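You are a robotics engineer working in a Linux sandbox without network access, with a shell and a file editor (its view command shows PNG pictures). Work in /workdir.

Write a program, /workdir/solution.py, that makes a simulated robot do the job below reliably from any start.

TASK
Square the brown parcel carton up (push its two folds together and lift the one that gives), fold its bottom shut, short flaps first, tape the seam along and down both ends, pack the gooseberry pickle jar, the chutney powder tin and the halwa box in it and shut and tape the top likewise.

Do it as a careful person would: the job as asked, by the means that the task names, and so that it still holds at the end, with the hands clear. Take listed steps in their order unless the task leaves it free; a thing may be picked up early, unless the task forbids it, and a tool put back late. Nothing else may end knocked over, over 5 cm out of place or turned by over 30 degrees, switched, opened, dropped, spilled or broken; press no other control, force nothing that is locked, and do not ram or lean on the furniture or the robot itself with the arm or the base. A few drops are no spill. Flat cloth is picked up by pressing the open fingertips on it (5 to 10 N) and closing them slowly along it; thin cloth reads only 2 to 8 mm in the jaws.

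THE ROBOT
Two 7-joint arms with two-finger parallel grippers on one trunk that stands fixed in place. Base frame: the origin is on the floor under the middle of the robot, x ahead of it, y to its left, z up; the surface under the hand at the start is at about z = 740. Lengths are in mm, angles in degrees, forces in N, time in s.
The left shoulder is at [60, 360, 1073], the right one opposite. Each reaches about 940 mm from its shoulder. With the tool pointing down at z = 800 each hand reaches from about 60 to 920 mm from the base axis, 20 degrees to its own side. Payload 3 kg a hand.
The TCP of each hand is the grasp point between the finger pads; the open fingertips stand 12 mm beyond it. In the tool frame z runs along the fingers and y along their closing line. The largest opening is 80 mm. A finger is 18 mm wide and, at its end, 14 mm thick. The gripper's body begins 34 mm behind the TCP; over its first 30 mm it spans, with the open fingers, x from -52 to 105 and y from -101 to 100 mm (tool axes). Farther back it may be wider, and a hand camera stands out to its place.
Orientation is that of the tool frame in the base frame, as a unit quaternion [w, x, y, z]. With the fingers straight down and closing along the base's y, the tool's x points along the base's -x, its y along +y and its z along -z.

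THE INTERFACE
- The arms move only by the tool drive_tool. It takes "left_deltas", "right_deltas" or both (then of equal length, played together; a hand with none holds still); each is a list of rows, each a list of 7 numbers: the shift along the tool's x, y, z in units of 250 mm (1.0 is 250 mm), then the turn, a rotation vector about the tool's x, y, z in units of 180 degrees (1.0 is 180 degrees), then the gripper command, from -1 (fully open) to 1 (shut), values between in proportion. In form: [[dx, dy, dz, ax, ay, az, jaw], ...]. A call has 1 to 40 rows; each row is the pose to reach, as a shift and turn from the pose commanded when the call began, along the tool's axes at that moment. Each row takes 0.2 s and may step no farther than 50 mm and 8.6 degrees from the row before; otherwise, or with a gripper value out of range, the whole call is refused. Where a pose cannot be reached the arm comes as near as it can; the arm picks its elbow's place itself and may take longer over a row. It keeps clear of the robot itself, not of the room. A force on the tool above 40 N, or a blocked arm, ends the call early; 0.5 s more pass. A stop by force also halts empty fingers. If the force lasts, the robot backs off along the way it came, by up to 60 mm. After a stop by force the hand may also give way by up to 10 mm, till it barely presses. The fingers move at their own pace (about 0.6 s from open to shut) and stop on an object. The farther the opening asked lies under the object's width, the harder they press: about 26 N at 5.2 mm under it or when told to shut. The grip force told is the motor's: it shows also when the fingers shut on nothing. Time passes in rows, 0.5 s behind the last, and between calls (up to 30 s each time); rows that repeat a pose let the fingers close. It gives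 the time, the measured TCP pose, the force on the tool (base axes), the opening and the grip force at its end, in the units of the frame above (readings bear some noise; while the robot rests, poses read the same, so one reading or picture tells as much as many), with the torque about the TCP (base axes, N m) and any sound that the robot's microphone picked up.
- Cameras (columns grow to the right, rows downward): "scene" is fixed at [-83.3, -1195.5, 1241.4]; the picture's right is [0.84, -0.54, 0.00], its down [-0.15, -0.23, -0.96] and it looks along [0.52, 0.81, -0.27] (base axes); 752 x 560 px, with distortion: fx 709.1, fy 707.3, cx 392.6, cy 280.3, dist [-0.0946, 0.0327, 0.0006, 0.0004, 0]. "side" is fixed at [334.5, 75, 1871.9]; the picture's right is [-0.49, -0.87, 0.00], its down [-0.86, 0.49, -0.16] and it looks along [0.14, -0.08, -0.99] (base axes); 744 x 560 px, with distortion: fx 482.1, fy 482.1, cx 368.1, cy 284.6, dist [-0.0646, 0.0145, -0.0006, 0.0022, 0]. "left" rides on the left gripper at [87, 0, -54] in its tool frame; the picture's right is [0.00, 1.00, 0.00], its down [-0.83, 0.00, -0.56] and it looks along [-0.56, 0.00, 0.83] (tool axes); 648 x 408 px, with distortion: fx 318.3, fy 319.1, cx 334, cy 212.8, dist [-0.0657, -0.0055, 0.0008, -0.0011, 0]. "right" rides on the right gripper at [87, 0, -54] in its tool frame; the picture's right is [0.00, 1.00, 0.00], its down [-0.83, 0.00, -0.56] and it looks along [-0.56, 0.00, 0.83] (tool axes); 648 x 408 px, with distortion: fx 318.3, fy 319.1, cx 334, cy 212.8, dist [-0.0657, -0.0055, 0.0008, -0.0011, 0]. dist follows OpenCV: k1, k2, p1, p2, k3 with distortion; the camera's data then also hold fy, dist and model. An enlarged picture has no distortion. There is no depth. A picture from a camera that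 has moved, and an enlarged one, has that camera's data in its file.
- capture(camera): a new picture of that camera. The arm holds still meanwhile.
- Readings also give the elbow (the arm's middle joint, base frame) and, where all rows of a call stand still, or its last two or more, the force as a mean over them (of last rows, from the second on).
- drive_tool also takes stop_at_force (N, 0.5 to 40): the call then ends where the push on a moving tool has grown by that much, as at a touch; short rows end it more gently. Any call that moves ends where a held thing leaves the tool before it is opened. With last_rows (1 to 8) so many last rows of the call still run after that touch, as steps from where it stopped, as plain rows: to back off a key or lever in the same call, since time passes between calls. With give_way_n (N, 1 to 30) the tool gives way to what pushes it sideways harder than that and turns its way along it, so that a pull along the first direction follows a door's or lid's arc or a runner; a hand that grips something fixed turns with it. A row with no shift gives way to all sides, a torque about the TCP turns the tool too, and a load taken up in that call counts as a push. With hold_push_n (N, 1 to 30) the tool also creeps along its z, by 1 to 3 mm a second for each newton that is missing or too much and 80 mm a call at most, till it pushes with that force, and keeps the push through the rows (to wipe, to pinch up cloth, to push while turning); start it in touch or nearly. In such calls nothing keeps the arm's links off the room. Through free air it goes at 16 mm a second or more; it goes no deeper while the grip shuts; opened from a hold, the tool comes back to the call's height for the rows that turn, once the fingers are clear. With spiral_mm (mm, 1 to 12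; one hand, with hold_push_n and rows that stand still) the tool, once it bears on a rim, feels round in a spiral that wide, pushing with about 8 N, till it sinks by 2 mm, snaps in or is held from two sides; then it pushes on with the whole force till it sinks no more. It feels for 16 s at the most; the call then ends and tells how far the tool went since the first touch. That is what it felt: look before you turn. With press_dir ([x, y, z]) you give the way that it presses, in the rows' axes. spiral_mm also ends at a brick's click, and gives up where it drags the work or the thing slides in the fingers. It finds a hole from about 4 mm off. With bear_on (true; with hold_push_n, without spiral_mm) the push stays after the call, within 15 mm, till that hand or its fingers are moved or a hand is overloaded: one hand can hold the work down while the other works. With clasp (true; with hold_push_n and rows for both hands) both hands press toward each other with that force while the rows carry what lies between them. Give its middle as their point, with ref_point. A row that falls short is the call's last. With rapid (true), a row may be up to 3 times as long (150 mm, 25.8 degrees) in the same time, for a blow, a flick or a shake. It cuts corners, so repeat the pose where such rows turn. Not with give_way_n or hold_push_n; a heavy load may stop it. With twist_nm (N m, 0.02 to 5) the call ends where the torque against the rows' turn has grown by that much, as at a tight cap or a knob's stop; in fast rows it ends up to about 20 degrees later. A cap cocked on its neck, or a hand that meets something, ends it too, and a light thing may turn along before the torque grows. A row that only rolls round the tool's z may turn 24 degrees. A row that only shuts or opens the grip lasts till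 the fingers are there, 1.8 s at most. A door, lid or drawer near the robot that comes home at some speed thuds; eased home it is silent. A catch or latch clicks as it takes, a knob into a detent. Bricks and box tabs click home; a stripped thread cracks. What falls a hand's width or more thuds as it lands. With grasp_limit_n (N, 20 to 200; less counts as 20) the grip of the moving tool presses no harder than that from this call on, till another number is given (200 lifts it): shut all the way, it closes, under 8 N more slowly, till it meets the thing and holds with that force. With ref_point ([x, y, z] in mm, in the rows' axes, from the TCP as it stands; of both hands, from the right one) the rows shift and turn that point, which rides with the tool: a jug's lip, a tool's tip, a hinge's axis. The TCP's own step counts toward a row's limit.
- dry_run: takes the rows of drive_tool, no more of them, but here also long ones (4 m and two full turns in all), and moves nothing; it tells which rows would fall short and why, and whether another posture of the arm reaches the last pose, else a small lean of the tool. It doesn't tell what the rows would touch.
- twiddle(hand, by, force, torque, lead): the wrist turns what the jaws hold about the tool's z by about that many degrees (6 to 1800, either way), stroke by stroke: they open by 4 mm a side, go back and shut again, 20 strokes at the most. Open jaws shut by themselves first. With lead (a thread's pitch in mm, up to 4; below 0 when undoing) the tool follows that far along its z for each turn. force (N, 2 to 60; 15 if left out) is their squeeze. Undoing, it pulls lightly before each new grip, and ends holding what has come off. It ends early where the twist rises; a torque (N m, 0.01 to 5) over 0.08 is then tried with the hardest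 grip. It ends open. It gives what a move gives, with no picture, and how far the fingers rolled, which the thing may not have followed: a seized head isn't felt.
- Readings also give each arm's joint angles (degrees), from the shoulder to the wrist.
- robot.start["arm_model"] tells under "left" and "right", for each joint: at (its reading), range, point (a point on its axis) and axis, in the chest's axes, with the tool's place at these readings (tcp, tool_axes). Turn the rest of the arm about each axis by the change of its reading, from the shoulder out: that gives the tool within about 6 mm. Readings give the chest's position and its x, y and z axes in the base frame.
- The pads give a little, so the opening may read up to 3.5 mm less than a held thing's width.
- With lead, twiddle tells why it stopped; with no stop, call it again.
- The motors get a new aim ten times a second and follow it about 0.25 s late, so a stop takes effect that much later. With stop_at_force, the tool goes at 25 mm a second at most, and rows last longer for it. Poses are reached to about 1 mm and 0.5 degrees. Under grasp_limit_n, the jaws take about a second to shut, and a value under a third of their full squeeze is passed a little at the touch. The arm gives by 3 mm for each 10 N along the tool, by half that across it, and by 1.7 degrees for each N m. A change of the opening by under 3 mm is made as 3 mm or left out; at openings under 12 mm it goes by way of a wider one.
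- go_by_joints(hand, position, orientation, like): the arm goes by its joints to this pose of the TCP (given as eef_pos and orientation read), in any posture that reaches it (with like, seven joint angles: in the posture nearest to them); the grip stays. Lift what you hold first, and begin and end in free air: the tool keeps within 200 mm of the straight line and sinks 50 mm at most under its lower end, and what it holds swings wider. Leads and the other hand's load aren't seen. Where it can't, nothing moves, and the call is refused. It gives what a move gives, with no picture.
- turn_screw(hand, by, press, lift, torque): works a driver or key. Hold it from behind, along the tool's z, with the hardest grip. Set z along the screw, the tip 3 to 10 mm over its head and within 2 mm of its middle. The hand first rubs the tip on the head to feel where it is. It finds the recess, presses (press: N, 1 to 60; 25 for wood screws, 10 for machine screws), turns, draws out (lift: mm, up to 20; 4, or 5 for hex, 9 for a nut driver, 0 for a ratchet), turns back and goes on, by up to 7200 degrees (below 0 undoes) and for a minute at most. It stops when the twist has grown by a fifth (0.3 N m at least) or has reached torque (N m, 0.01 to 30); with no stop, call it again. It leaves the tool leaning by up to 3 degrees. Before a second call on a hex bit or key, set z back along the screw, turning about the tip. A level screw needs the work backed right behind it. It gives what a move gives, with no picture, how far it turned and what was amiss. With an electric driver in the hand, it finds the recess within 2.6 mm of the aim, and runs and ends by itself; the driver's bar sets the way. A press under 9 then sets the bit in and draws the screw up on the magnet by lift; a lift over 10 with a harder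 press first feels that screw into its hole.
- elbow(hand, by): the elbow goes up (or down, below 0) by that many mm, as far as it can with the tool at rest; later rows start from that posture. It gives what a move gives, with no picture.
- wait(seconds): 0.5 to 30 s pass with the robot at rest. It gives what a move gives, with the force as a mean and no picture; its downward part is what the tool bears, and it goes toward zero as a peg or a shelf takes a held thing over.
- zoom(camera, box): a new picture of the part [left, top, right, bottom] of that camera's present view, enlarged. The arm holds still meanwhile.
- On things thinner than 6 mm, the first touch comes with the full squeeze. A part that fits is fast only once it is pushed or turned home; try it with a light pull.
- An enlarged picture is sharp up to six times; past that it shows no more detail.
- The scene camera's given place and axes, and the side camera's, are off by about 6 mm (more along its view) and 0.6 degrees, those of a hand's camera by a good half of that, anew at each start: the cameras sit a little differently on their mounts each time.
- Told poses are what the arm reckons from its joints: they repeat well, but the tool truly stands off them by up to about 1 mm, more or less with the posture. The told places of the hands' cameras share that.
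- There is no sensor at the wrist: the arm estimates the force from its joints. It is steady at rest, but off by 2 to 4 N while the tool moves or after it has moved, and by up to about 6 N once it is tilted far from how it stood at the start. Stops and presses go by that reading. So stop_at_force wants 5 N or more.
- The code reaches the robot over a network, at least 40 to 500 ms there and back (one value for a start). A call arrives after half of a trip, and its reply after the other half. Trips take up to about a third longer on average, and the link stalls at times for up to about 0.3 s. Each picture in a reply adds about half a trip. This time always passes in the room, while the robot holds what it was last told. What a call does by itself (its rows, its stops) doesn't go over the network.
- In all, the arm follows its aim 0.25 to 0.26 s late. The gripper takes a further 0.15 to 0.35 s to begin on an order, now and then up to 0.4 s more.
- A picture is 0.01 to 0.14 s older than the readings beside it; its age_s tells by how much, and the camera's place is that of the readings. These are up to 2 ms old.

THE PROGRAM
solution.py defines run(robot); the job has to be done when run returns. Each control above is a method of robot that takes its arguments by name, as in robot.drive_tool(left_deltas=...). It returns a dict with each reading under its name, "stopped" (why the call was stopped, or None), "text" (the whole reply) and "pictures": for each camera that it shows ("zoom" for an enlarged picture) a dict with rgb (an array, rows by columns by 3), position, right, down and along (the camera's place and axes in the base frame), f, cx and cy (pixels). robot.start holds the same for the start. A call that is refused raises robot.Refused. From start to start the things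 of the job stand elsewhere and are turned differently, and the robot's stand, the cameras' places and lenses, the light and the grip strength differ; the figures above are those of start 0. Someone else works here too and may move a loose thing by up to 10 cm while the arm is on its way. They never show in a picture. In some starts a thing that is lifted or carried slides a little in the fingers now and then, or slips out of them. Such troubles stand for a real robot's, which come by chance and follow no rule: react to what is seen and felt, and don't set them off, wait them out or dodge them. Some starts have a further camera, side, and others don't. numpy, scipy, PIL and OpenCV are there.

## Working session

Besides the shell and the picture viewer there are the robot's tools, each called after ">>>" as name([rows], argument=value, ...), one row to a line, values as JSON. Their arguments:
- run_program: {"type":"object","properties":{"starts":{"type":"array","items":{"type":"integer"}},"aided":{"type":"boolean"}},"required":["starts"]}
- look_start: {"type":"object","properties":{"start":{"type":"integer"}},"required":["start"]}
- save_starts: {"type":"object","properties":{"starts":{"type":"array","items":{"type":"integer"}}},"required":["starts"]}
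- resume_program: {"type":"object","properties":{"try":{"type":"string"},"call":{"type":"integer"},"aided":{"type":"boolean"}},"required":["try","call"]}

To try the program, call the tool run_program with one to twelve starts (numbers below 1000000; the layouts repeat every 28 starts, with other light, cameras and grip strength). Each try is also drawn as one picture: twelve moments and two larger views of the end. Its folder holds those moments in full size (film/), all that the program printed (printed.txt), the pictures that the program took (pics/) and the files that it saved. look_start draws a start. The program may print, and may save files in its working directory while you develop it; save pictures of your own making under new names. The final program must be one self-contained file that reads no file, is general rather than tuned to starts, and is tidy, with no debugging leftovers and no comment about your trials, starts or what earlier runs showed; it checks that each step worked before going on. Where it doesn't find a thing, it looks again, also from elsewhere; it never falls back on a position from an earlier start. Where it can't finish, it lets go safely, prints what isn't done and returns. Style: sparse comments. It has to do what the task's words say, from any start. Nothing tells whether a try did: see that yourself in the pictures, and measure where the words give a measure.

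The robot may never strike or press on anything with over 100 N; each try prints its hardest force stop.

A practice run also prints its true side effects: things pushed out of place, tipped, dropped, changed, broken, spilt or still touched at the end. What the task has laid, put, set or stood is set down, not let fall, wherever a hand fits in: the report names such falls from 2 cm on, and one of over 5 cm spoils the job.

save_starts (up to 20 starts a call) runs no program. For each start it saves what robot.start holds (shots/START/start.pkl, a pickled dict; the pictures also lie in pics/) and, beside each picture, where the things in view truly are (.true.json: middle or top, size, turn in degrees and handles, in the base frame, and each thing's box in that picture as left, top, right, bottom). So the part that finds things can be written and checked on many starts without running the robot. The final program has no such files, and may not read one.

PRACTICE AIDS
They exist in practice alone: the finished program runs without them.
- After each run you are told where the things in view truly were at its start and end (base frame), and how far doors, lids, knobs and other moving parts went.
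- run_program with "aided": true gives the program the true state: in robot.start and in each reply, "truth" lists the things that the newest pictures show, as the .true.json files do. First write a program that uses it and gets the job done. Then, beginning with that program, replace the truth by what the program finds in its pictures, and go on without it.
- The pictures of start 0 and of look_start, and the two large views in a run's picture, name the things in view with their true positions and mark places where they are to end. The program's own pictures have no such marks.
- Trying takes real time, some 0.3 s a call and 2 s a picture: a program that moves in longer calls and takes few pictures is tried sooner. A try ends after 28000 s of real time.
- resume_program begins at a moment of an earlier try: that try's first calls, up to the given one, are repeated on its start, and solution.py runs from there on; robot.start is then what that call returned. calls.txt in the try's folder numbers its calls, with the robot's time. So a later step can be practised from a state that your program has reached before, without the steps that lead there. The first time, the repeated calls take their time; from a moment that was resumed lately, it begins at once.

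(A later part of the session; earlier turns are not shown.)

```bash
cd /workdir; cat p/00_base.py p/15_ground.py p/20_rig.py
```

```text
"""Erect a flat carton, tape its bottom, pack three items and tape its top.

Carton axes: e runs along its length (to the robot's right), n across it (away from the robot).
Lengths are in mm, angles in degrees. A hand pose is (position, rotation matrix[, opening]).
"""
import dataclasses
import functools
import itertools
import math

import cv2
import numpy as np
from scipy.ndimage import gaussian_filter1d, map_coordinates
from scipy.optimize import least_squares
from scipy.spatial.transform import Rotation

TABLE = 740.0
HANDS = ('left', 'right')
SIDE = {'left': -1, 'right': 1}


class Failed(Exception):
    """A step could not be done."""


# ---------------------------------------------------------------- geometry

def V(*a):
    return np.array(a, float)


def sind(a):
    return math.sin(math.radians(a))


def cosd(a):
    return math.cos(math.radians(a))


def wrap(a, period=360):
    return (a + period / 2) % period - period / 2


def unit(v):
    return np.asarray(v, float) / np.linalg.norm(v)


def heading(a):
    return V(cosd(a), sind(a), 0)


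def azimuth(v):
    return math.degrees(math.atan2(v[1], v[0]))


def rot(axis, deg):
    return cv2.Rodrigues(unit(axis) * math.radians(deg))[0]


def rotvec(R):
    return Rotation.from_matrix(R).as_rotvec()


def frame(z, x):
    """Tool axes with the fingers along z and the camera towards x."""
    z = unit(z)
    x = unit(x - z * (x @ z))
    return np.column_stack([x, np.cross(z, x), z])


def tip_at(point, R, x=0.0, y=0.0):
    """Hand pose that puts the point (x, y) of the fingertips' end face at point."""
    return point - R @ V(x, y, 12), R


def shifted(pose, by):
    return (pose[0] + by, *pose[1:])


def between(a, b, rows):
    turn = rotvec(a[1].T @ b[1])
    return [(a[0] + (b[0] - a[0]) * t, a[1] @ cv2.Rodrigues(turn * t)[0]) for t in np.arange(1, rows + 1) / rows]


def row_count(a, b, step, turn):
    angle = math.degrees(np.linalg.norm(rotvec(a[1].T @ b[1])))
    return max(1, math.ceil(np.linalg.norm(b[0] - a[0]) / step), math.ceil(angle / turn))


X, Y, UP = np.eye(3)
DOWN = frame(-UP, -X)


class Spot:
    """A place and heading on the table."""

    def __init__(self, x, y, yaw):
        self.c, self.yaw = V(x, y, TABLE), yaw
        self.e, self.n = heading(yaw), heading(yaw + 90)

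    def at(self, s=0.0, n=0.0, z=0.0):
        return self.c + self.e * s + self.n * n + UP * z

    def moved(self, s=0.0, n=0.0):
        return Spot(*self.at(s, n)[:2], self.yaw)




# ---------------------------------------------------------------- table map

def rectangle(spot, s, n):
    return np.array([spot.at(a, b) for a, b in ((s[0], n[0]), (s[1], n[0]), (s[1], n[1]), (s[0], n[1]))])


def circle(middle, radius):
    return np.array([middle + radius * heading(a) for a in range(0, 360, 15)])


def dotted(outline, z=0.0):
    """Points along a closed outline, as spheres without a radius."""
    points = np.vstack([np.linspace(a, b, 2 + int(np.linalg.norm(b - a) / 20)) for a, b in zip(outline, np.roll(outline, 1, 0))])
    return np.column_stack([points + UP * z, np.zeros(len(points))])


def gun_outlines(spot):
    head = np.vstack([circle(spot.at(36.5, 11), 53), circle(spot.at(141, -50), 13), spot.at(-21, -30), spot.at(150, -10)])
    return [cv2.convexHull(head[:, :2].astype(np.float32))[:, 0], rectangle(spot, (-153, -21), (-30, -5))]


class Ground:
    """Map of the table top and of what stands on it."""
    CELL, CORNER, SHAPE = 4.0, V(100, -900), (260, 400)

    def __init__(self):
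        self.things, self.table = {}, None

    def points(self):
        cells = np.stack(np.indices(self.SHAPE), -1)
        return np.dstack([self.CORNER + cells * self.CELL, np.full(self.SHAPE, TABLE)])

    def look_up(self, field, points):
        cells = np.clip(np.rint((points[:, :2] - self.CORNER) / self.CELL).astype(int), 0, np.array(self.SHAPE) - 1)
        return field[cells[:, 0], cells[:, 1]]

    def fill(self, outlines):
        mask = np.zeros(self.SHAPE, np.uint8)
        for outline in outlines:
            cells = (outline[:, :2] - self.CORNER) / self.CELL
            cv2.fillPoly(mask, [np.rint(cells[:, ::-1] * 16).astype(np.int32)], 1, shift=4)
        return mask > 0

    def distance(self, mask):
        """Distance of each cell from the masked area, negative within it."""
        outside, inside = (cv2.distanceTransform(m.astype(np.uint8), cv2.DIST_L2, 5) for m in (~mask, mask))
        return np.minimum(outside - inside, 500) * self.CELL

    def mark(self, name, top, outlines):
        self.things[name] = top, self.distance(self.fill(outlines))

    def clearance(self, solid, ignore=()):
        least = 1000.0
        for name, (top, field) in self.things.items():
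            if name not in ignore:
                aside, above = self.look_up(field, solid), solid[:, 2] - TABLE - top
                apart = np.where((aside > 0) & (above > 0), np.hypot(aside, above), np.maximum(aside, above))
                least = min(least, float((apart - solid[:, 3]).min()))
        return least

    def support(self, points):
        """How far the points lie within the table's edges."""
        return float(-self.look_up(self.table, points).max())


# ---------------------------------------------------------------- motion

class Blocked(Failed):
    """A move ended early."""


class Refused(Blocked):
    """A move was not begun."""


class Slipped(Blocked):
    """What a hand held has left it."""


def key(left=None, right=None, step=45, turn=8):
    """One waypoint of a way; a hand without a pose holds still. step and turn set the speed."""
    return {'left': left, 'right': right, 'step': step, 'turn': turn}


def pair(pose_of, step=45, turn=8):
    return key(pose_of(-1), pose_of(1), step, turn)


def jaws(pose, opening):
    return pose[0], pose[1], opening


def tracks(way):
    """The poses of each hand that the way uses, in step with each other and closely spaced."""
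    poses = {h: [k[h] for k in way] for h in HANDS if any(k[h] for k in way)}
    for own in poses.values():
        for i, pose in enumerate(own):
            own[i] = pose or (own[i - 1] if i else next(p for p in own if p))
    out = {h: own[:1] for h, own in poses.items()}
    for i in range(1, len(way)):
        rows = max(row_count(own[i - 1], own[i], 50, 15) for own in poses.values())
        for h, own in poses.items():
            out[h] += between(own[i - 1], own[i], rows)
    return out


class Rig:
    """The robot, driven by hand poses in the base frame."""

    def __init__(self, robot, ground):
        self.robot, self.reply, self.ground = robot, robot.start, ground
        self.arms = {h: Arm(robot.start, h) for h in HANDS}
        self.aim = {h: jaws(self.pose(h), 80) for h in HANDS}
        self.load = dict.fromkeys(HANDS)
        self.heard = ''

    def pose(self, hand):
        w, x, y, z = self.reply[hand + '_orientation']
        return V(*self.reply[hand + '_eef_pos']), Rotation.from_quat([x, y, z, w]).as_matrix()

    def joints(self, hand):
        return V(*self.reply[hand + '_joint angles'])

    def opening(self, hand):
        return self.reply[hand + '_grip_width']

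    def force(self, hand):
        return V(*self.reply[hand + '_ft_force'])

    def send(self, control, **arguments):
        try:
            self.reply = getattr(self.robot, control)(**arguments)
        except self.robot.Refused as refusal:
            raise Refused(str(refusal)) from None
        self.heard += ' '.join(line for line in self.reply['text'].split('\n') if line.startswith('heard'))

    def hears(self, sound, way, **options):
        """Follow the way and tell whether the sound came meanwhile."""
        self.heard = ''
        self.follow(way, **options)
        return sound in self.heard

    def resume(self, hands):
        for h in hands:
            self.aim[h] = jaws(self.pose(h), self.aim[h][2])

    def follow(self, way, **options):
        """Drive along the way. Returns False if stop_at_force ended it."""
        rows = {h: [] for h in HANDS if any(k[h] for k in way)}
        at = {h: self.aim[h] for h in rows}
        for k in way:
            to = {h: (*k[h], at[h][2])[:3] if k[h] else at[h] for h in rows}
            count = max(row_count(at[h], to[h], k['step'], k['turn']) for h in rows)
            for h in rows:
                rows[h] += [jaws(pose, to[h][2]) for pose in between(at[h], to[h], count)]
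            at = to
        total = len(next(iter(rows.values())))
        return all(self.drive({h: own[i:i + 40] for h, own in rows.items()}, options) for i in range(0, total, 40))

    def deltas(self, rows):
        deltas = {}
        for h, own in rows.items():
            origin, axes, _ = self.aim[h]
            deltas[h + '_deltas'] = [[*(axes.T @ (p - origin) / 250).tolist(), *(rotvec(axes.T @ R) / math.pi).tolist(), 1 - w / 40]
                                     for p, R, w in own]
        return deltas

    def drive(self, rows, options):
        self.send('drive_tool', **self.deltas(rows), **options)
        self.aim.update({h: own[-1] for h, own in rows.items()})
        if 'hold_push_n' in options:
            self.resume(rows)
        why = self.reply['stopped']
        if not why and 'out of reach' in self.reply['text']:
            why = 'a pose is out of reach'
        if not why:
            return True
        self.resume(rows)
        if 'stop_at_force' in options and 'limit' not in why and 'force' in why:
            return False
        raise (Slipped if 'left the tool' in why else Blocked)(why)

    def solid(self, hand, q):
        body = self.arms[hand].body(q)
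        if self.load[hand] is None:
            return body
        return np.vstack([body, placed(self.load[hand], self.arms[hand].forward(q))])

    def room(self, hand, postures):
        """How near the arm's links come to the table and what stands on it."""
        links = np.vstack([self.arms[hand].body(q)[11:LINKS] for q in postures])
        return min(self.ground.clearance(links), (links[:, 2] - links[:, 3]).min() - TABLE - 20)

    def postures(self, hand, track):
        """Ways for the arm to follow the track, best first: (worth, postures, whether it needs a change of posture)."""
        arm, now = self.arms[hand], self.joints(hand)
        lead, lead_margin = arm.follow(now, [self.pose(hand), track[0]])
        starts, middle = [(lead[-1], False)] * (lead_margin > 0), len(track) // 2
        seeds = V(0, 10, 40, 120, 0, 70, -40) + np.random.default_rng(1).normal(size=(20, 7)) * V(40, 35, 40, 20, 70, 25, 80)
        for seed in seeds:
            q, margin = arm.solve(np.clip(seed, arm.low, arm.high), track[middle], relax=25, steps=40)
            if margin > 0:
                q, margin = arm.solve(arm.follow(q, track[middle::-1])[0][-1], track[0], relax=6)
                if margin > 9 and all(abs(q - other).max() > 12 for other, _ in starts):
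                    starts.append((q, True))
        found = []
        for q, change in starts:
            qs, margin = arm.follow(q, track)
            effort = change * (6 + 0.01 * abs(q - now).sum()) + 0.02 * (abs(q[0]) + abs(q[2]))
            found.append((min(margin, self.room(hand, qs) / 3, 22) - effort, qs, change))
        return sorted(found, key=lambda f: -f[0])[:6]

    def ease(self, hand, way):
        """The worth of the hand's best postures for the way."""
        return max((worth for worth, _, _ in self.postures(hand, tracks(way)[hand])), default=-100)

    def plan(self, way, failed):
        """The changes of posture, by hand, that suit the way best, keep the arms apart and avoid the failed sets."""
        choices = {h: [(worth, qs[0], change, [self.solid(h, q) for q in qs]) for worth, qs, change in self.postures(h, track)]
                   for h, track in tracks(way).items()}

        def worth(chosen):
            own = [choice[0] for choice in chosen.values()]
            if len(own) > 1:
                apart = min(min(gap(a[:LINKS], b), gap(a, b[:LINKS])) for a, b in zip(chosen['left'][3], chosen['right'][3]))
                own.append(min(apart - 25, 40) / 2)
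            return min(own) + 0.1 * sum(own) - 30 * sum(all(abs(chosen[h][1] - q).max() < 10 for h, q in bad.items()) for bad in failed)

        sets = [dict(zip(choices, chosen)) for chosen in itertools.product(*choices.values())]
        if not sets:
            raise Blocked('no posture reaches the work')
        return {h: choice[1] for h, choice in max(sets, key=worth).items() if choice[2]}

    def make_way(self, hand, postures):
        """Move the other hand aside if the arm would come near it in these postures."""
        other = HANDS[hand == 'left']
        if min(gap(self.solid(hand, q), self.solid(other, self.joints(other))) for q in postures) < 50:
            p, R, _ = self.aim[other]
            self.follow([key(**{other: (V(420, -SIDE[other] * 450, max(p[2], TABLE + 400)), R)})])

    def change_posture(self, hand, posture):
        """Go to the posture by the joints, in legs along a route that stays high."""
        arm, now = self.arms[hand], self.joints(hand)

        def legs(via):
            return np.vstack([np.linspace(a, b, 2 + int(abs(b - a).max() / 15))[1:] for a, b in ((now, via), (via, posture))])

        def worth(via):
            moving = np.vstack([self.solid(hand, q)[LINKS - 3:] for q in legs(via)])
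            room = min(self.ground.clearance(moving), (moving[:, 2] - moving[:, 3]).min() - TABLE - 130, moving[:, 0].min() - 100)
            return min(room, 60) - 0.1 * np.linalg.norm(via - middle)

        middle = (now + posture) / 2
        noise = np.random.default_rng(1).normal(size=(30, 7)) * V(20, 20, 20, 20, 30, 30, 10)
        route = legs(max(np.clip(np.vstack([middle, middle + noise]), arm.low + 18, arm.high - 18), key=worth))
        self.make_way(hand, route)
        while len(route):
            count = next(n for n in range(len(route), 0, -1) if n == 1 or arm.keeps_close(self.joints(hand), route[:n]))
            p, R = arm.forward(route[count - 1])[:2]
            x, y, z, w = Rotation.from_matrix(R).as_quat().tolist()
            self.send('go_by_joints', hand=hand, position=p.tolist(), orientation=[w, x, y, z], like=route[count - 1].tolist())
            self.resume([hand])
            if self.reply['stopped']:
                raise Blocked(self.reply['stopped'])
            route = route[count:]

    def faults(self, way):
        """The sets of present postures, by hand, in which the way cannot be followed."""
        track = tracks(way)
        postures = {h: self.arms[h].follow(self.joints(h), [self.pose(h)] + own)[0][1:] for h, own in track.items()}
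        if len(track) == 1:
            self.make_way(*next(iter(postures.items())))
        chosen = np.unique(np.linspace(0, len(next(iter(track.values()))) - 1, 40).round().astype(int))
        text = self.rehearse({h: [own[i] for i in chosen] for h, own in track.items()})
        if 'other arm' in text:
            return [{h: postures[h][0] for h in track}]
        return [{h: postures[h][0]} for h in track if f'{h} hand would fall short' in text or self.room(h, postures[h]) < 5]

    def rehearse(self, rows):
        """What the robot says about the rows, or about as many of them as it takes."""
        try:
            return self.robot.dry_run(**self.deltas({h: [jaws(pose, 80) for pose in own] for h, own in rows.items()}))['text']
        except self.robot.Refused:
            count = len(next(iter(rows.values()))) * 4 // 5
            return self.rehearse({h: own[:count] for h, own in rows.items()}) if count else ''

    def enter(self, way, spot):
        """Bring the hands to the way's start, in fit postures and by way of high poses on their own sides of the spot."""
        outer, failed = {}, []
        self.resume(HANDS)
        for h, ((p, R, *_), *_) in tracks(way).items():
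            y = spot.c[1] - SIDE[h] * max(190, SIDE[h] * (spot.c[1] - p[1]))
            outer[h] = V(min(p[0], 520), y, max(p[2], TABLE + 350)), R
        whole = [key(**outer)] + way
        for _ in range(4):
            faults = self.faults(whole)
            if not faults:
                break
            failed += faults
            for h, posture in self.plan(whole, failed).items():
                try:
                    self.change_posture(h, posture)
                except Refused:
                    failed.append({h: posture})
        self.follow([key(**outer), key(**{h: next(k[h] for k in way if k[h]) for h in outer})])
```

```bash
cd /workdir; cat p/30_poses.py p/35_ways.py p/45_layout.py
```

```text
# ---------------------------------------------------------------- hand poses

def heel_pose(tube, s, z, lean):
    """Left fingertips against the left fold of the lying carton."""
    R = frame(tube.e * sind(lean) - UP * cosd(lean), tube.e)
    return tip_at(tube.at(s, 0, z + 18 * sind(lean)), R, 9)


def fold_pose(tube, s, z):
    """Right fingertips against the right fold of the lying carton."""
    return tip_at(tube.at(s, 0, z), frame(-UP, -tube.e), 9)


def straddle_pose(tube, angle, dz, lean, ds=0.0):
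    """Right hand with one finger on the lying carton's upper wall and one beside its corner."""
    R = frame(-tube.e * sind(lean) - UP * cosd(lean), -tube.n)
    return tip_at(tube.at(65 + 140 * cosd(angle) + ds, 0, 7 + 140 * sind(angle) + dz), R, 0, 20)


def crease_pose(box, side, hinge, inset, dz):
    """Fingertips on a short flap, inset from its hinge."""
    R = frame(-side * box.e * cosd(37) - UP * sind(37), UP)
    return tip_at(box.at(side * (101.7 - inset), 0, hinge + dz), R, -9)


def keeper_pose(box, z, n=-28.0, lean=0.0):
    """Left hand with one finger on each short flap."""
    return tip_at(box.at(0, n, z), frame(box.n * sind(lean) - UP * cosd(lean), -box.n))


def flap_pose(box, side, hinge, angle, reach, lean, x, back=0.0):
    """The fingers touch a long flap that is folded in by angle, reach from its hinge, at x and back from their ends."""
    R = frame(-side * box.n * sind(lean) - UP * cosd(lean), side * box.n)
    inset, z = reach * sind(angle) - 1.8 * cosd(angle), reach * cosd(angle) + 1.8 * sind(angle)
    return tip_at(box.at(0, side * (71.7 - inset), hinge + z) + R[:, 2] * back, R, x)


def spread_pose(box, side, angle, out=0.0, dz=0.0):
    """Fingertips on the inner face of a long top flap that is folded out by angle."""
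    lean = np.interp(angle, [10, 65], [24, 6])
    R = frame(-side * box.n * sind(lean) - UP * cosd(lean), side * box.n)
    edge, back = (9, 14) if angle < 90 + lean else (-9, 30)
    slope = max(lean, angle)
    n = 71.7 + 70 * sind(angle) - back * sind(slope) - 1.8 * cosd(angle) + out
    z = 103 + 70 * cosd(angle) - back * cosd(slope) + 1.8 * sind(angle) + dz
    return tip_at(box.at(0, side * n, z), R, edge)


def seam_pose(box, s, z, lean=0.0, n=0.0):
    """Left hand with one finger on each long flap."""
    return tip_at(box.at(s, n, z), frame(box.e * sind(lean) - UP * cosd(lean), box.e))


def clasp_pose(box, side, tilt, lift=0.0, squeeze=0.0):
    """Fingertips on an end wall of the upturned carton, which has rolled away by tilt."""
    roll, up = rot(box.e, -tilt), rot(box.e, 50) @ UP
    R = frame(-side * box.e * cosd(12) - up * sind(12), up)
    middle = box.at(0, 0, 87 * cosd(tilt) + 73.3 * sind(tilt) + lift)
    return middle + roll @ (side * box.e * (103.5 - squeeze) - box.n * 38 + UP * 58 - R @ V(9, 0, 12)), roll @ R


def nudge_pose(box, side, squeeze, z):
    """Open fingertips against an end wall."""
    return tip_at(box.at(side * (103.5 - squeeze), 0, z), frame(-side * box.e - UP, UP), 9)


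@dataclasses.dataclass
class Hold:
    """How the gun sits in the hand: the fingers' tilt against the roll's axis, and the roller's place along and above them."""
    tilt: float = 18.4
    along: float = 173.0
    above: float = 0.0

    @property
    def tool(self):
        return frame(V(sind(self.tilt), 0, -cosd(self.tilt)), -X)

    @property
    def roller(self):
        return V(self.along, -33, self.above)

    def place(self, pose):
        """The roller's middle and the gun's axes with the hand at this pose."""
        axes = pose[1] @ self.tool.T
        return pose[0] + axes @ self.roller, axes


def roller_pose(box, hold, s, z, pitch, n=0.0):
    """Right hand holding the gun with its roller across the seam; pitch 0 has the handle above the roller."""
    x = -UP * cosd(pitch) - box.e * sind(pitch)
    gun = np.column_stack([x, np.cross(box.n, x), box.n])
    return box.at(s, n, z) - gun @ hold.roller, gun @ hold.tool




# ---------------------------------------------------------------- ways

def dragging_way(route):
    """The right fingertips press on the flat carton and slide it along the route."""
    def on(spot, z):
        return jaws(tip_at(spot.at(70, 0, z), frame(-UP, -spot.n)), 80)

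    return ([key(right=on(route[0], 120)), key(right=on(route[0], 22)), key(right=on(route[0], 4), step=6)]
            + [key(right=on(spot, 4), step=14, turn=3) for spot in route[1:]] + [key(right=on(route[-1], 120))])


def opening_way(tube):
    """Both hands push the folds together and the right one lifts its fold."""
    def lifted(angle, shift):
        squeeze, lean = np.interp(angle, [8, 20], [6, 4]), np.clip(angle - 30, 8, 50)
        level = angle - math.degrees(18 * (sind(lean) - sind(8)) / 200)
        return key(heel_pose(tube, shift + squeeze - 100, np.interp(angle, [12, 30], [0, 1.5]), lean),
                   fold_pose(tube, shift - squeeze + 100 + 140 * cosd(level), 140 * sind(level) + np.interp(level, [2, 30, 90], [3, 4.5, 3])))

    def beside(out, left, right, step):
        return key(jaws(heel_pose(tube, -100 - out, left, 8), 50), jaws(fold_pose(tube, 240 + out, right), 50), step)

    way = [beside(12, 120, 120, 45), beside(12, 18, 18, 45), beside(12, 0, 6.5, 7), beside(1, 0, 6.5, 6), beside(-6, 0, 8, 2.5)]
    way += [lifted(a, np.interp(a, [30, 70], [0, 60])) for a in np.linspace(4, 88, 35)]
    way += [lifted(a, 60) for a in np.linspace(85, 42, 13)]
    left, right = shifted(way[-1]['left'], -20 * tube.e), shifted(way[-1]['right'], 25 * tube.e)
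    return way + [key(left, right, 9), key(shifted(left, UP * 250), shifted(right, UP * 170))]


def bending_way(tube, angle):
    """The right hand takes the raised corner on past square, so that the folds lose their set."""
    way = [key(jaws(heel_pose(tube, -115, 140, 15), 50), jaws(straddle_pose(tube, angle, 80, 20, 12), 40)),
           key(heel_pose(tube, -115, 8, 15), straddle_pose(tube, angle, 15, 20, 12)),
           key(heel_pose(tube, -104, 1.5, 15), straddle_pose(tube, angle, 4, 20, 12), 7)]
    for a in np.linspace(angle, 84, 20):
        moved = tube.moved(np.interp(a, [angle + 8, 84], [0, 75]))
        way.append(key(heel_pose(moved, -101, 1.5, np.clip(a - 28, 15, 50)),
                       straddle_pose(moved, a, np.interp(a, [angle, 78, 84], [4, 3, 2]), 20)))
    heel = way[-1]['left']
    way += [key(right=straddle_pose(moved, 86, -1, 20)), key(right=straddle_pose(moved, 88, -4, 20))]
    way += [key(shifted(heel, tube.e * s + UP * z)) for s, z in ((-30, 10), (-60, 220), (-260, 260))]
    way += [key(right=straddle_pose(moved, a, np.interp(a, [90, 120], [-4, -2]), np.interp(a, [90, 110], [20, 0])))
            for a in np.linspace(91, 131, 15)]
    way += [key(right=straddle_pose(moved, a, np.interp(a, [60, 105, 120], [3, -3, -2]), 0)) for a in np.linspace(128, 60, 21)]
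    return way + [key(right=straddle_pose(moved, 60, 150, 0))]


def standing_way(tube, angle, goal, foot, hand):
    """The hand takes the lying carton by its upper near flap and stands it at goal: (approach, carry, retreat)."""
    height, start = 140 * sind(angle) + 7, tube.at(70 * cosd(angle))

    def grip(tilt, bend, t, lift, slide):
        turn = rot(UP, t * wrap(goal.yaw - tube.yaw)) @ rot(-tube.e, tilt)
        middle = start + (goal.c - start) * t + tube.n * slide + UP * (foot * sind(tilt) + height / 2 * cosd(tilt) + lift)
        along = rot(-tube.e, bend) @ tube.n
        return middle + turn @ (UP * (height / 2 - 1.7) - tube.n * 51 - along * 48), turn @ frame(along, SIDE[hand] * tube.e)

    carry = [grip(8 + 82 * t, 27 * (1 - t), t, np.interp(t, [0, .3, 1], [0, 12, 15]), 9 * (1 - t)) for t in np.linspace(0, 1, 19)]
    around = grip(0, 0, 0, 0, 0)[0], carry[0][1]
    before, down = shifted(around, UP * 5 - tube.n * 55), shifted(carry[-1], -15 * UP)
    stages = ([(jaws(shifted(before, UP * 130), 80), 45), (before, 45), (around, 20), (jaws(around, 40), 45),
               (jaws(carry[0], 30), 8), (jaws(carry[0], 0), 45)],
              [(pose, 25) for pose in carry[1:]] + [(down, 4)], [(jaws(down, 40), 45), (shifted(down, UP * 90), 30)])
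    return [[key(**{hand: pose}, step=step) for pose, step in stage] for stage in stages]


def crease_key(box, hinge, inset, dz, step=45):
    return pair(lambda side: jaws(crease_pose(box, side, hinge, inset, dz), 0), step)


def creasing_way(box, hinge, depth):
    """Both hands fold the short flaps in: (approach, press, retreat)."""
    return ([crease_key(box, hinge, *at) for at in ((-28, 120), (-28, 35), (-12, 35, 15), (0, 32, 7), (17, 22, 7))],
            [crease_key(box, hinge, 17, depth, 5)],
            [crease_key(box, hinge, *at) for at in ((17, 30, 12), (-5, 45, 15), (-28, 120))])


def folding_way(box, hinge, spread):
    """The left hand keeps the short flaps down while the right folds the far flap, then folds the near one."""
    def push(side, lean):
        def at(angle, reach, lean, x, back=0, out=0, dz=0):
            return jaws(shifted(flap_pose(box, side, hinge + 4, angle, reach, lean, x, back), side * box.n * out + UP * dz), 30)

        if spread:
            before = [at(-75, 70, 15, -9, 14, 14, 130), at(-75, 70, 15, -9, 14, 14), at(-50, 70, 15, -9, 14), at(-25, 70, 15, -9, 14),
                      at(-8, 70, 25, -9, 2), at(10, 70, lean, -3)]
        else:
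            before = [at(0, 70, lean, 3, 0, 30, 70), at(0, 70, lean, 3, 0, 22), at(0, 70, lean, 3), at(15, 70, lean, 0)]
        stroke = [at(30, 70, lean, -2), at(45, 70, lean, -3), at(60, 46, lean, 9), at(75, 35, lean, 9), at(90, 28, lean, 9, dz=-4)]
        return before[:2], before[2:] + stroke, [at(60, 35, lean, 9), at(40, 45, lean, -9, 0, 20, 90)]

    def keeper(z, n=-28):
        return jaws(keeper_pose(box, hinge + z, n, 6), 80)

    far, near = push(1, 40), push(-1, 38)
    way = [key(keeper(110), far[0][0]), key(keeper(48)), key(keeper(-8), step=12), key(right=far[0][1])]
    way += [key(right=pose, step=9, turn=4) for pose in far[1]]
    way += [key(keeper(40), step=20), key(keeper(95, -45))] + [key(pose) for pose in near[0]]
    way += [key(pose, step=9, turn=4) for pose in near[1] + near[1][-1:] * 15]
    return way + [key(near[2][0], far[2][0], 12), key(near[2][1], far[2][1], 30)]


def gun_pose(gun, lift=0.0, tilt=18):
    return gun.at(-29, -17.5, 29 + lift), frame(gun.e * sind(tilt) - UP * cosd(tilt), -gun.e)


def over_gun(gun):
    return key(right=jaws(gun_pose(gun.moved(-60), 220, 0), 60))


def gripping_way(gun):
    """The fingers slide along the handle up to the roll, which then keeps the gun from swivelling: (grip, lift)."""
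    def at(s, lift, opening, step=45):
        return key(right=jaws(gun_pose(gun.moved(s), lift), opening), step=step)

    return ([at(-16, 55, 60), at(-16, 0, 60, 12), *[at(-16, 0, 30)] * 4, at(4, 0, 30, 4), at(4, 0, 0)],
            [at(4, 30, 0, 8), at(0, 330, 0, 25)])


WALL_DEPTHS = (9, 26, 43)  # where the tape is pressed onto an end wall, below the edge


def taping_way(box, top, hold):
    """The left hand holds the flaps while the gun goes up one end, along the seam and down the other, in stages."""
    def roller(s, z, pitch, step=45, turn=8, n=0):
        return key(right=roller_pose(box, hold, s, top + z, pitch, n), step=step, turn=turn)

    def holder(s, z, n=0, step=45, opening=54):
        return key(jaws(seam_pose(box, s, top + z, 12 * (s < 0), n), opening), step=step)

    passing, facing = 150 - top, heading(box.yaw + 125)
    watching = box.at(-45, -160, top + 270), frame(facing * sind(15) - UP * cosd(15), -facing), 76
    # The fingers close as they descend, so that they keep their places on the turning flaps.
    landing = [holder(70, 44 * cosd(a) - 1, 0, 3, 144 - 88 * sind(a)) for a in range(50, 91, 8)]
    return {
        'bring': [key(holder(-430, 300 - top, -200)['left'], roller(150, passing + 60, 30, n=-170)['right']),
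                  roller(-140, passing, 20, n=-140), roller(-150, passing, 20, 30), roller(-150, -43, 20, 30),
                  holder(-200, 220, -260), key(watching)],
        'hold': [holder(20, 100, -180, 45, 76), holder(70, 58, -90, 45, 76),
                 holder(70, 55, 0, 25, 76), holder(70, 32, 0, 8, 76), *landing, holder(70, -5, 0, 3)],
        **{('near', z): [roller(-150, -z, 20, 15), roller(-101, -z, 4, turn=17), roller(-101, -z, 4), roller(-125, -z, 12)]
           for z in WALL_DEPTHS[::-1]},
        'over': [roller(-120, 18, 14, 12), roller(-96, 18, 10, 12), roller(-96, 12, 10, 6)],
        'begin': [roller(-96, 10, 10), roller(-93, 10, 10, 1), roller(-70, 10, 8, 5)],
        'let go': [holder(70, 20, 0, 12), holder(70, 28, -110, 30), holder(-20, 50, -205)],
        'along': [roller(20, 10, 12, 5), roller(96, 10, 18, 5)],
        'round': [roller(104, 16, 25, 6), roller(120, 12, 50, 20), roller(122, -9, 82, 20),
                  holder(-70, 25, -130), holder(-70, 15, 0, 30), holder(-70, -5, 0, 5), roller(116, -9, 82, 6)],
        **{('far', z): [roller(114, -z, 82, 4)] * 3 for z in WALL_DEPTHS},
        'cut': [roller(128, -43, 80, 8), roller(165, -40, 40, 12), roller(250, -35, 15, 12)],
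        'clear': [holder(-70, 40, 0, 20), key(holder(-70, 200, -120)['left'], roller(250, passing + 60, 15)['right'])],
    }


def turning_way(box, goal):
    """Both hands turn the upturned carton to goal, clasp its ends and roll it onto its far side."""
    def along(t):
        return Spot(*(box.c + (goal.c - box.c) * t)[:2], box.yaw + wrap(goal.yaw - box.yaw) * t)

    def clasp(tilt, lift, squeeze, step=8):
        return pair(lambda side: jaws(clasp_pose(goal, side, tilt, lift, squeeze), 26), step, 5 if step < 20 else 8)

    def nudge(t, squeeze, z, step):
        return pair(lambda side: jaws(nudge_pose(along(t), side, squeeze, z), 70), step, 3)

    way = [nudge(0, -35, 270, 45), nudge(0, -20, 150, 45)] + [nudge(t, 0, 150, 9) for t in np.linspace(0, 1, 5)] + [nudge(1, -15, 150, 9)]
    way += [clasp(0, 0, -20, 45), clasp(0, 0, -3), clasp(0, 0, 4, 3)] + [clasp(tilt, 12, 4) for tilt in np.linspace(0, 90, 13)]
    return way + [clasp(90, 0, 4, 5), clasp(90, 0, -25, 15), clasp(90, 200, -50, 45)]


def spreading_way(box):
    """Both hands bend the long top flaps outwards, out of the way of the packing."""
    def at(angle, out=0, dz=0, step=9):
        return pair(lambda side: jaws(spread_pose(box, side, angle, out, dz), 50), step)

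    return ([at(0, 30, 90, 45), at(0, -18, 35, 45), at(0, -18, 15, 15), at(0, -8, 0, 15)]
            + [at(a) for a in (*range(0, 120, 10), 118, 100, 80, 60, 45)] + [at(45, 0, 130, 45)])


def item_pose(spot, z, lean):
    """Left hand over an item, its camera towards spot.e and leaning that way."""
    return spot.at(0, 0, z), frame(-UP * cosd(lean) - spot.e * sind(lean), spot.e)


def survey_key(x):
    """Both cameras look over the table."""
    return pair(lambda side: (V(x, -100 - side * 310, TABLE + 420), DOWN))


def near_key(spot):
    """Both cameras look at the spot slantwise."""
    return pair(lambda side: (spot.c + V(-150, -side * 150, 330), frame(-UP, heading(180 + side * 45))))


def perch_key(spot):
    """Both cameras look down at the spot, each from its own side."""
    return pair(lambda side: (spot.c + V(-83, -side * 190, 476), frame(-UP, -side * Y)))


# ---------------------------------------------------------------- choice of places

ORIGIN = Spot(0, 0, 0)


def swept(way, gun=False):
    """Spheres around the hands at all waypoints."""
    solids = {'left': HAND, 'right': np.vstack([HAND, GUN]) if gun else HAND}
    return np.vstack([placed(solids[h], k[h]) for k in way for h in HANDS if k[h]])


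def moved_to(solid, spot):
    return placed(solid, (spot.c - TABLE * UP, rot(UP, spot.yaw)))


def short_of(value, wanted):
    return max(0.0, wanted - value) ** 2 / wanted


def route_between(a, b, lag=1.0, count=7):
    """Places from a to b; with a lag over 1 the turning comes late."""
    return [Spot(*(a.c + (b.c - a.c) * t)[:2], a.yaw + wrap(b.yaw - a.yaw) * t ** lag) for t in np.linspace(0, 1, count)]


def choose_work(ground):
    """Where the standing carton is folded, taped and packed."""
    foot = dotted(rectangle(ORIGIN, (-104, 104), (-74, 74)))
    stand = dotted(rectangle(ORIGIN, (-130, 130), (-80, 80)))
    early = np.vstack([swept(spreading_way(ORIGIN)), swept(turning_way(ORIGIN, ORIGIN.moved(40))),
                       swept(sum(taping_way(ORIGIN, 174, Hold()).values(), []), gun=True)])
    late = np.vstack([swept(sum(creasing_way(ORIGIN, 99, 0), [])), swept(folding_way(ORIGIN, 99, True)),
                      swept(sum(taping_way(ORIGIN, 106, Hold()).values(), []), gun=True)])

    def cost(spot, aside):
        x, y = spot.c[:2]
        room = min(ground.clearance(moved_to(stand, spot)), ground.clearance(moved_to(early, spot), ['gun']),
                   ground.clearance(moved_to(late, spot), ['gun', *ITEMS]))
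        far = np.interp(x, [520, 590], [1, 5])
        return (short_of(room, 25) + 0.5 * short_of(ground.support(moved_to(foot, spot)), 15) + 0.05 * abs(x - 490) + max(0, x - 590)
                + far * (0.03 * abs(y + 110) + 0.3 * abs(aside)))

    # The farther off the carton stands, the more it has to be turned for the right hand to reach behind it.
    places = [(Spot(x, y, np.interp(x, [470, 530, 590], [242, 236, 228]) + aside), aside)
              for x in range(450, 611, 10) for y in range(-200, -59, 10) for aside in (-8, -4, 0, 4)]
    return min(places, key=lambda place: cost(*place))[0]


def choose_squaring(ground, flat, work):
    """The route along which the flat carton is slid to where there is room to square it and stand it up."""
    outline = dotted(rectangle(ORIGIN, (-102, 242), (-121, 121)), 3)
    base = dotted(rectangle(ORIGIN, (-100, 240), (-51, 51)))
    hands = swept(opening_way(ORIGIN) + bending_way(ORIGIN.moved(60), 40))
    lying = dotted(rectangle(ORIGIN, (-100, 130), (-121, 121)), 3)
    at_present = min(ground.clearance(moved_to(outline, flat)), 12)

    def at_rest(spot):
        x, y = spot.c[:2]
        carried = min(ground.clearance(moved_to(lying, s)) for s in route_between(spot.moved(135), work, count=4)[:3])
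        shift = np.linalg.norm(spot.c - flat.c) + 2 * abs(wrap(spot.yaw - flat.yaw))
        awkward = (max(0, 470 - x) + max(0, x - 620) + max(0, y - 10) + max(0, np.interp(x, [500, 600], [-170, -110]) - y)
                   + 2 * max(0, abs(wrap(spot.yaw - 270)) - 8))
        return (short_of(min(ground.clearance(moved_to(hands, spot)), carried), 25) + 0.25 * awkward
                + 3 * short_of(ground.support(moved_to(base, spot)), 12) + 0.02 * shift + 3 * (shift > 0))

    def on_the_way(route):
        return 3 * max(0, at_present - min(ground.clearance(moved_to(outline, s)) for s in route))

    spots = [flat] + [Spot(x, y, yaw) for x in range(440, 681, 15) for y in range(-200, 41, 10) for yaw in range(254, 295, 8)]
    rated = sorted(((at_rest(spot), spot) for spot in spots), key=lambda r: r[0])[:150]
    routes = [(cost, route_between(flat, spot, lag, 13)) for cost, spot in rated for lag in (1, 2.5, 0.4)]
    return min(routes, key=lambda r: r[0] + on_the_way(r[1]))[1]


def choose_turning(ground, work):
    """Where the carton is turned over."""
    def cost(spot):
        room = ground.clearance(swept(turning_way(work, spot)), ['gun'])
        return short_of(room, 25) + 0.04 * np.linalg.norm(spot.c - work.c) + 0.3 * abs(spot.yaw - 265)

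    return min((Spot(*work.at(s)[:2], yaw) for s in range(-40, 91, 10) for yaw in (257, 265, 273)), key=cost)


def choose_parking(ground, home, busy):
    """A place for the gun, as near its own as can be, that is clear of the solid busy."""
    def cost(spot):
        trial = Ground()
        trial.mark('gun', 58, gun_outlines(spot))
        outline = dotted(rectangle(spot, (-100, 154), (-63, 63)))
        return (short_of(trial.clearance(busy), 25) + 3 * short_of(min(ground.support(outline), ground.clearance(outline, ['gun'])), 15)
                + 0.03 * np.linalg.norm(spot.c - home.c))

    return min((Spot(*home.c[:2] + V(dx, dy), home.yaw) for dx in range(-60, 61, 30) for dy in range(0, -241, -20)), key=cost)
```

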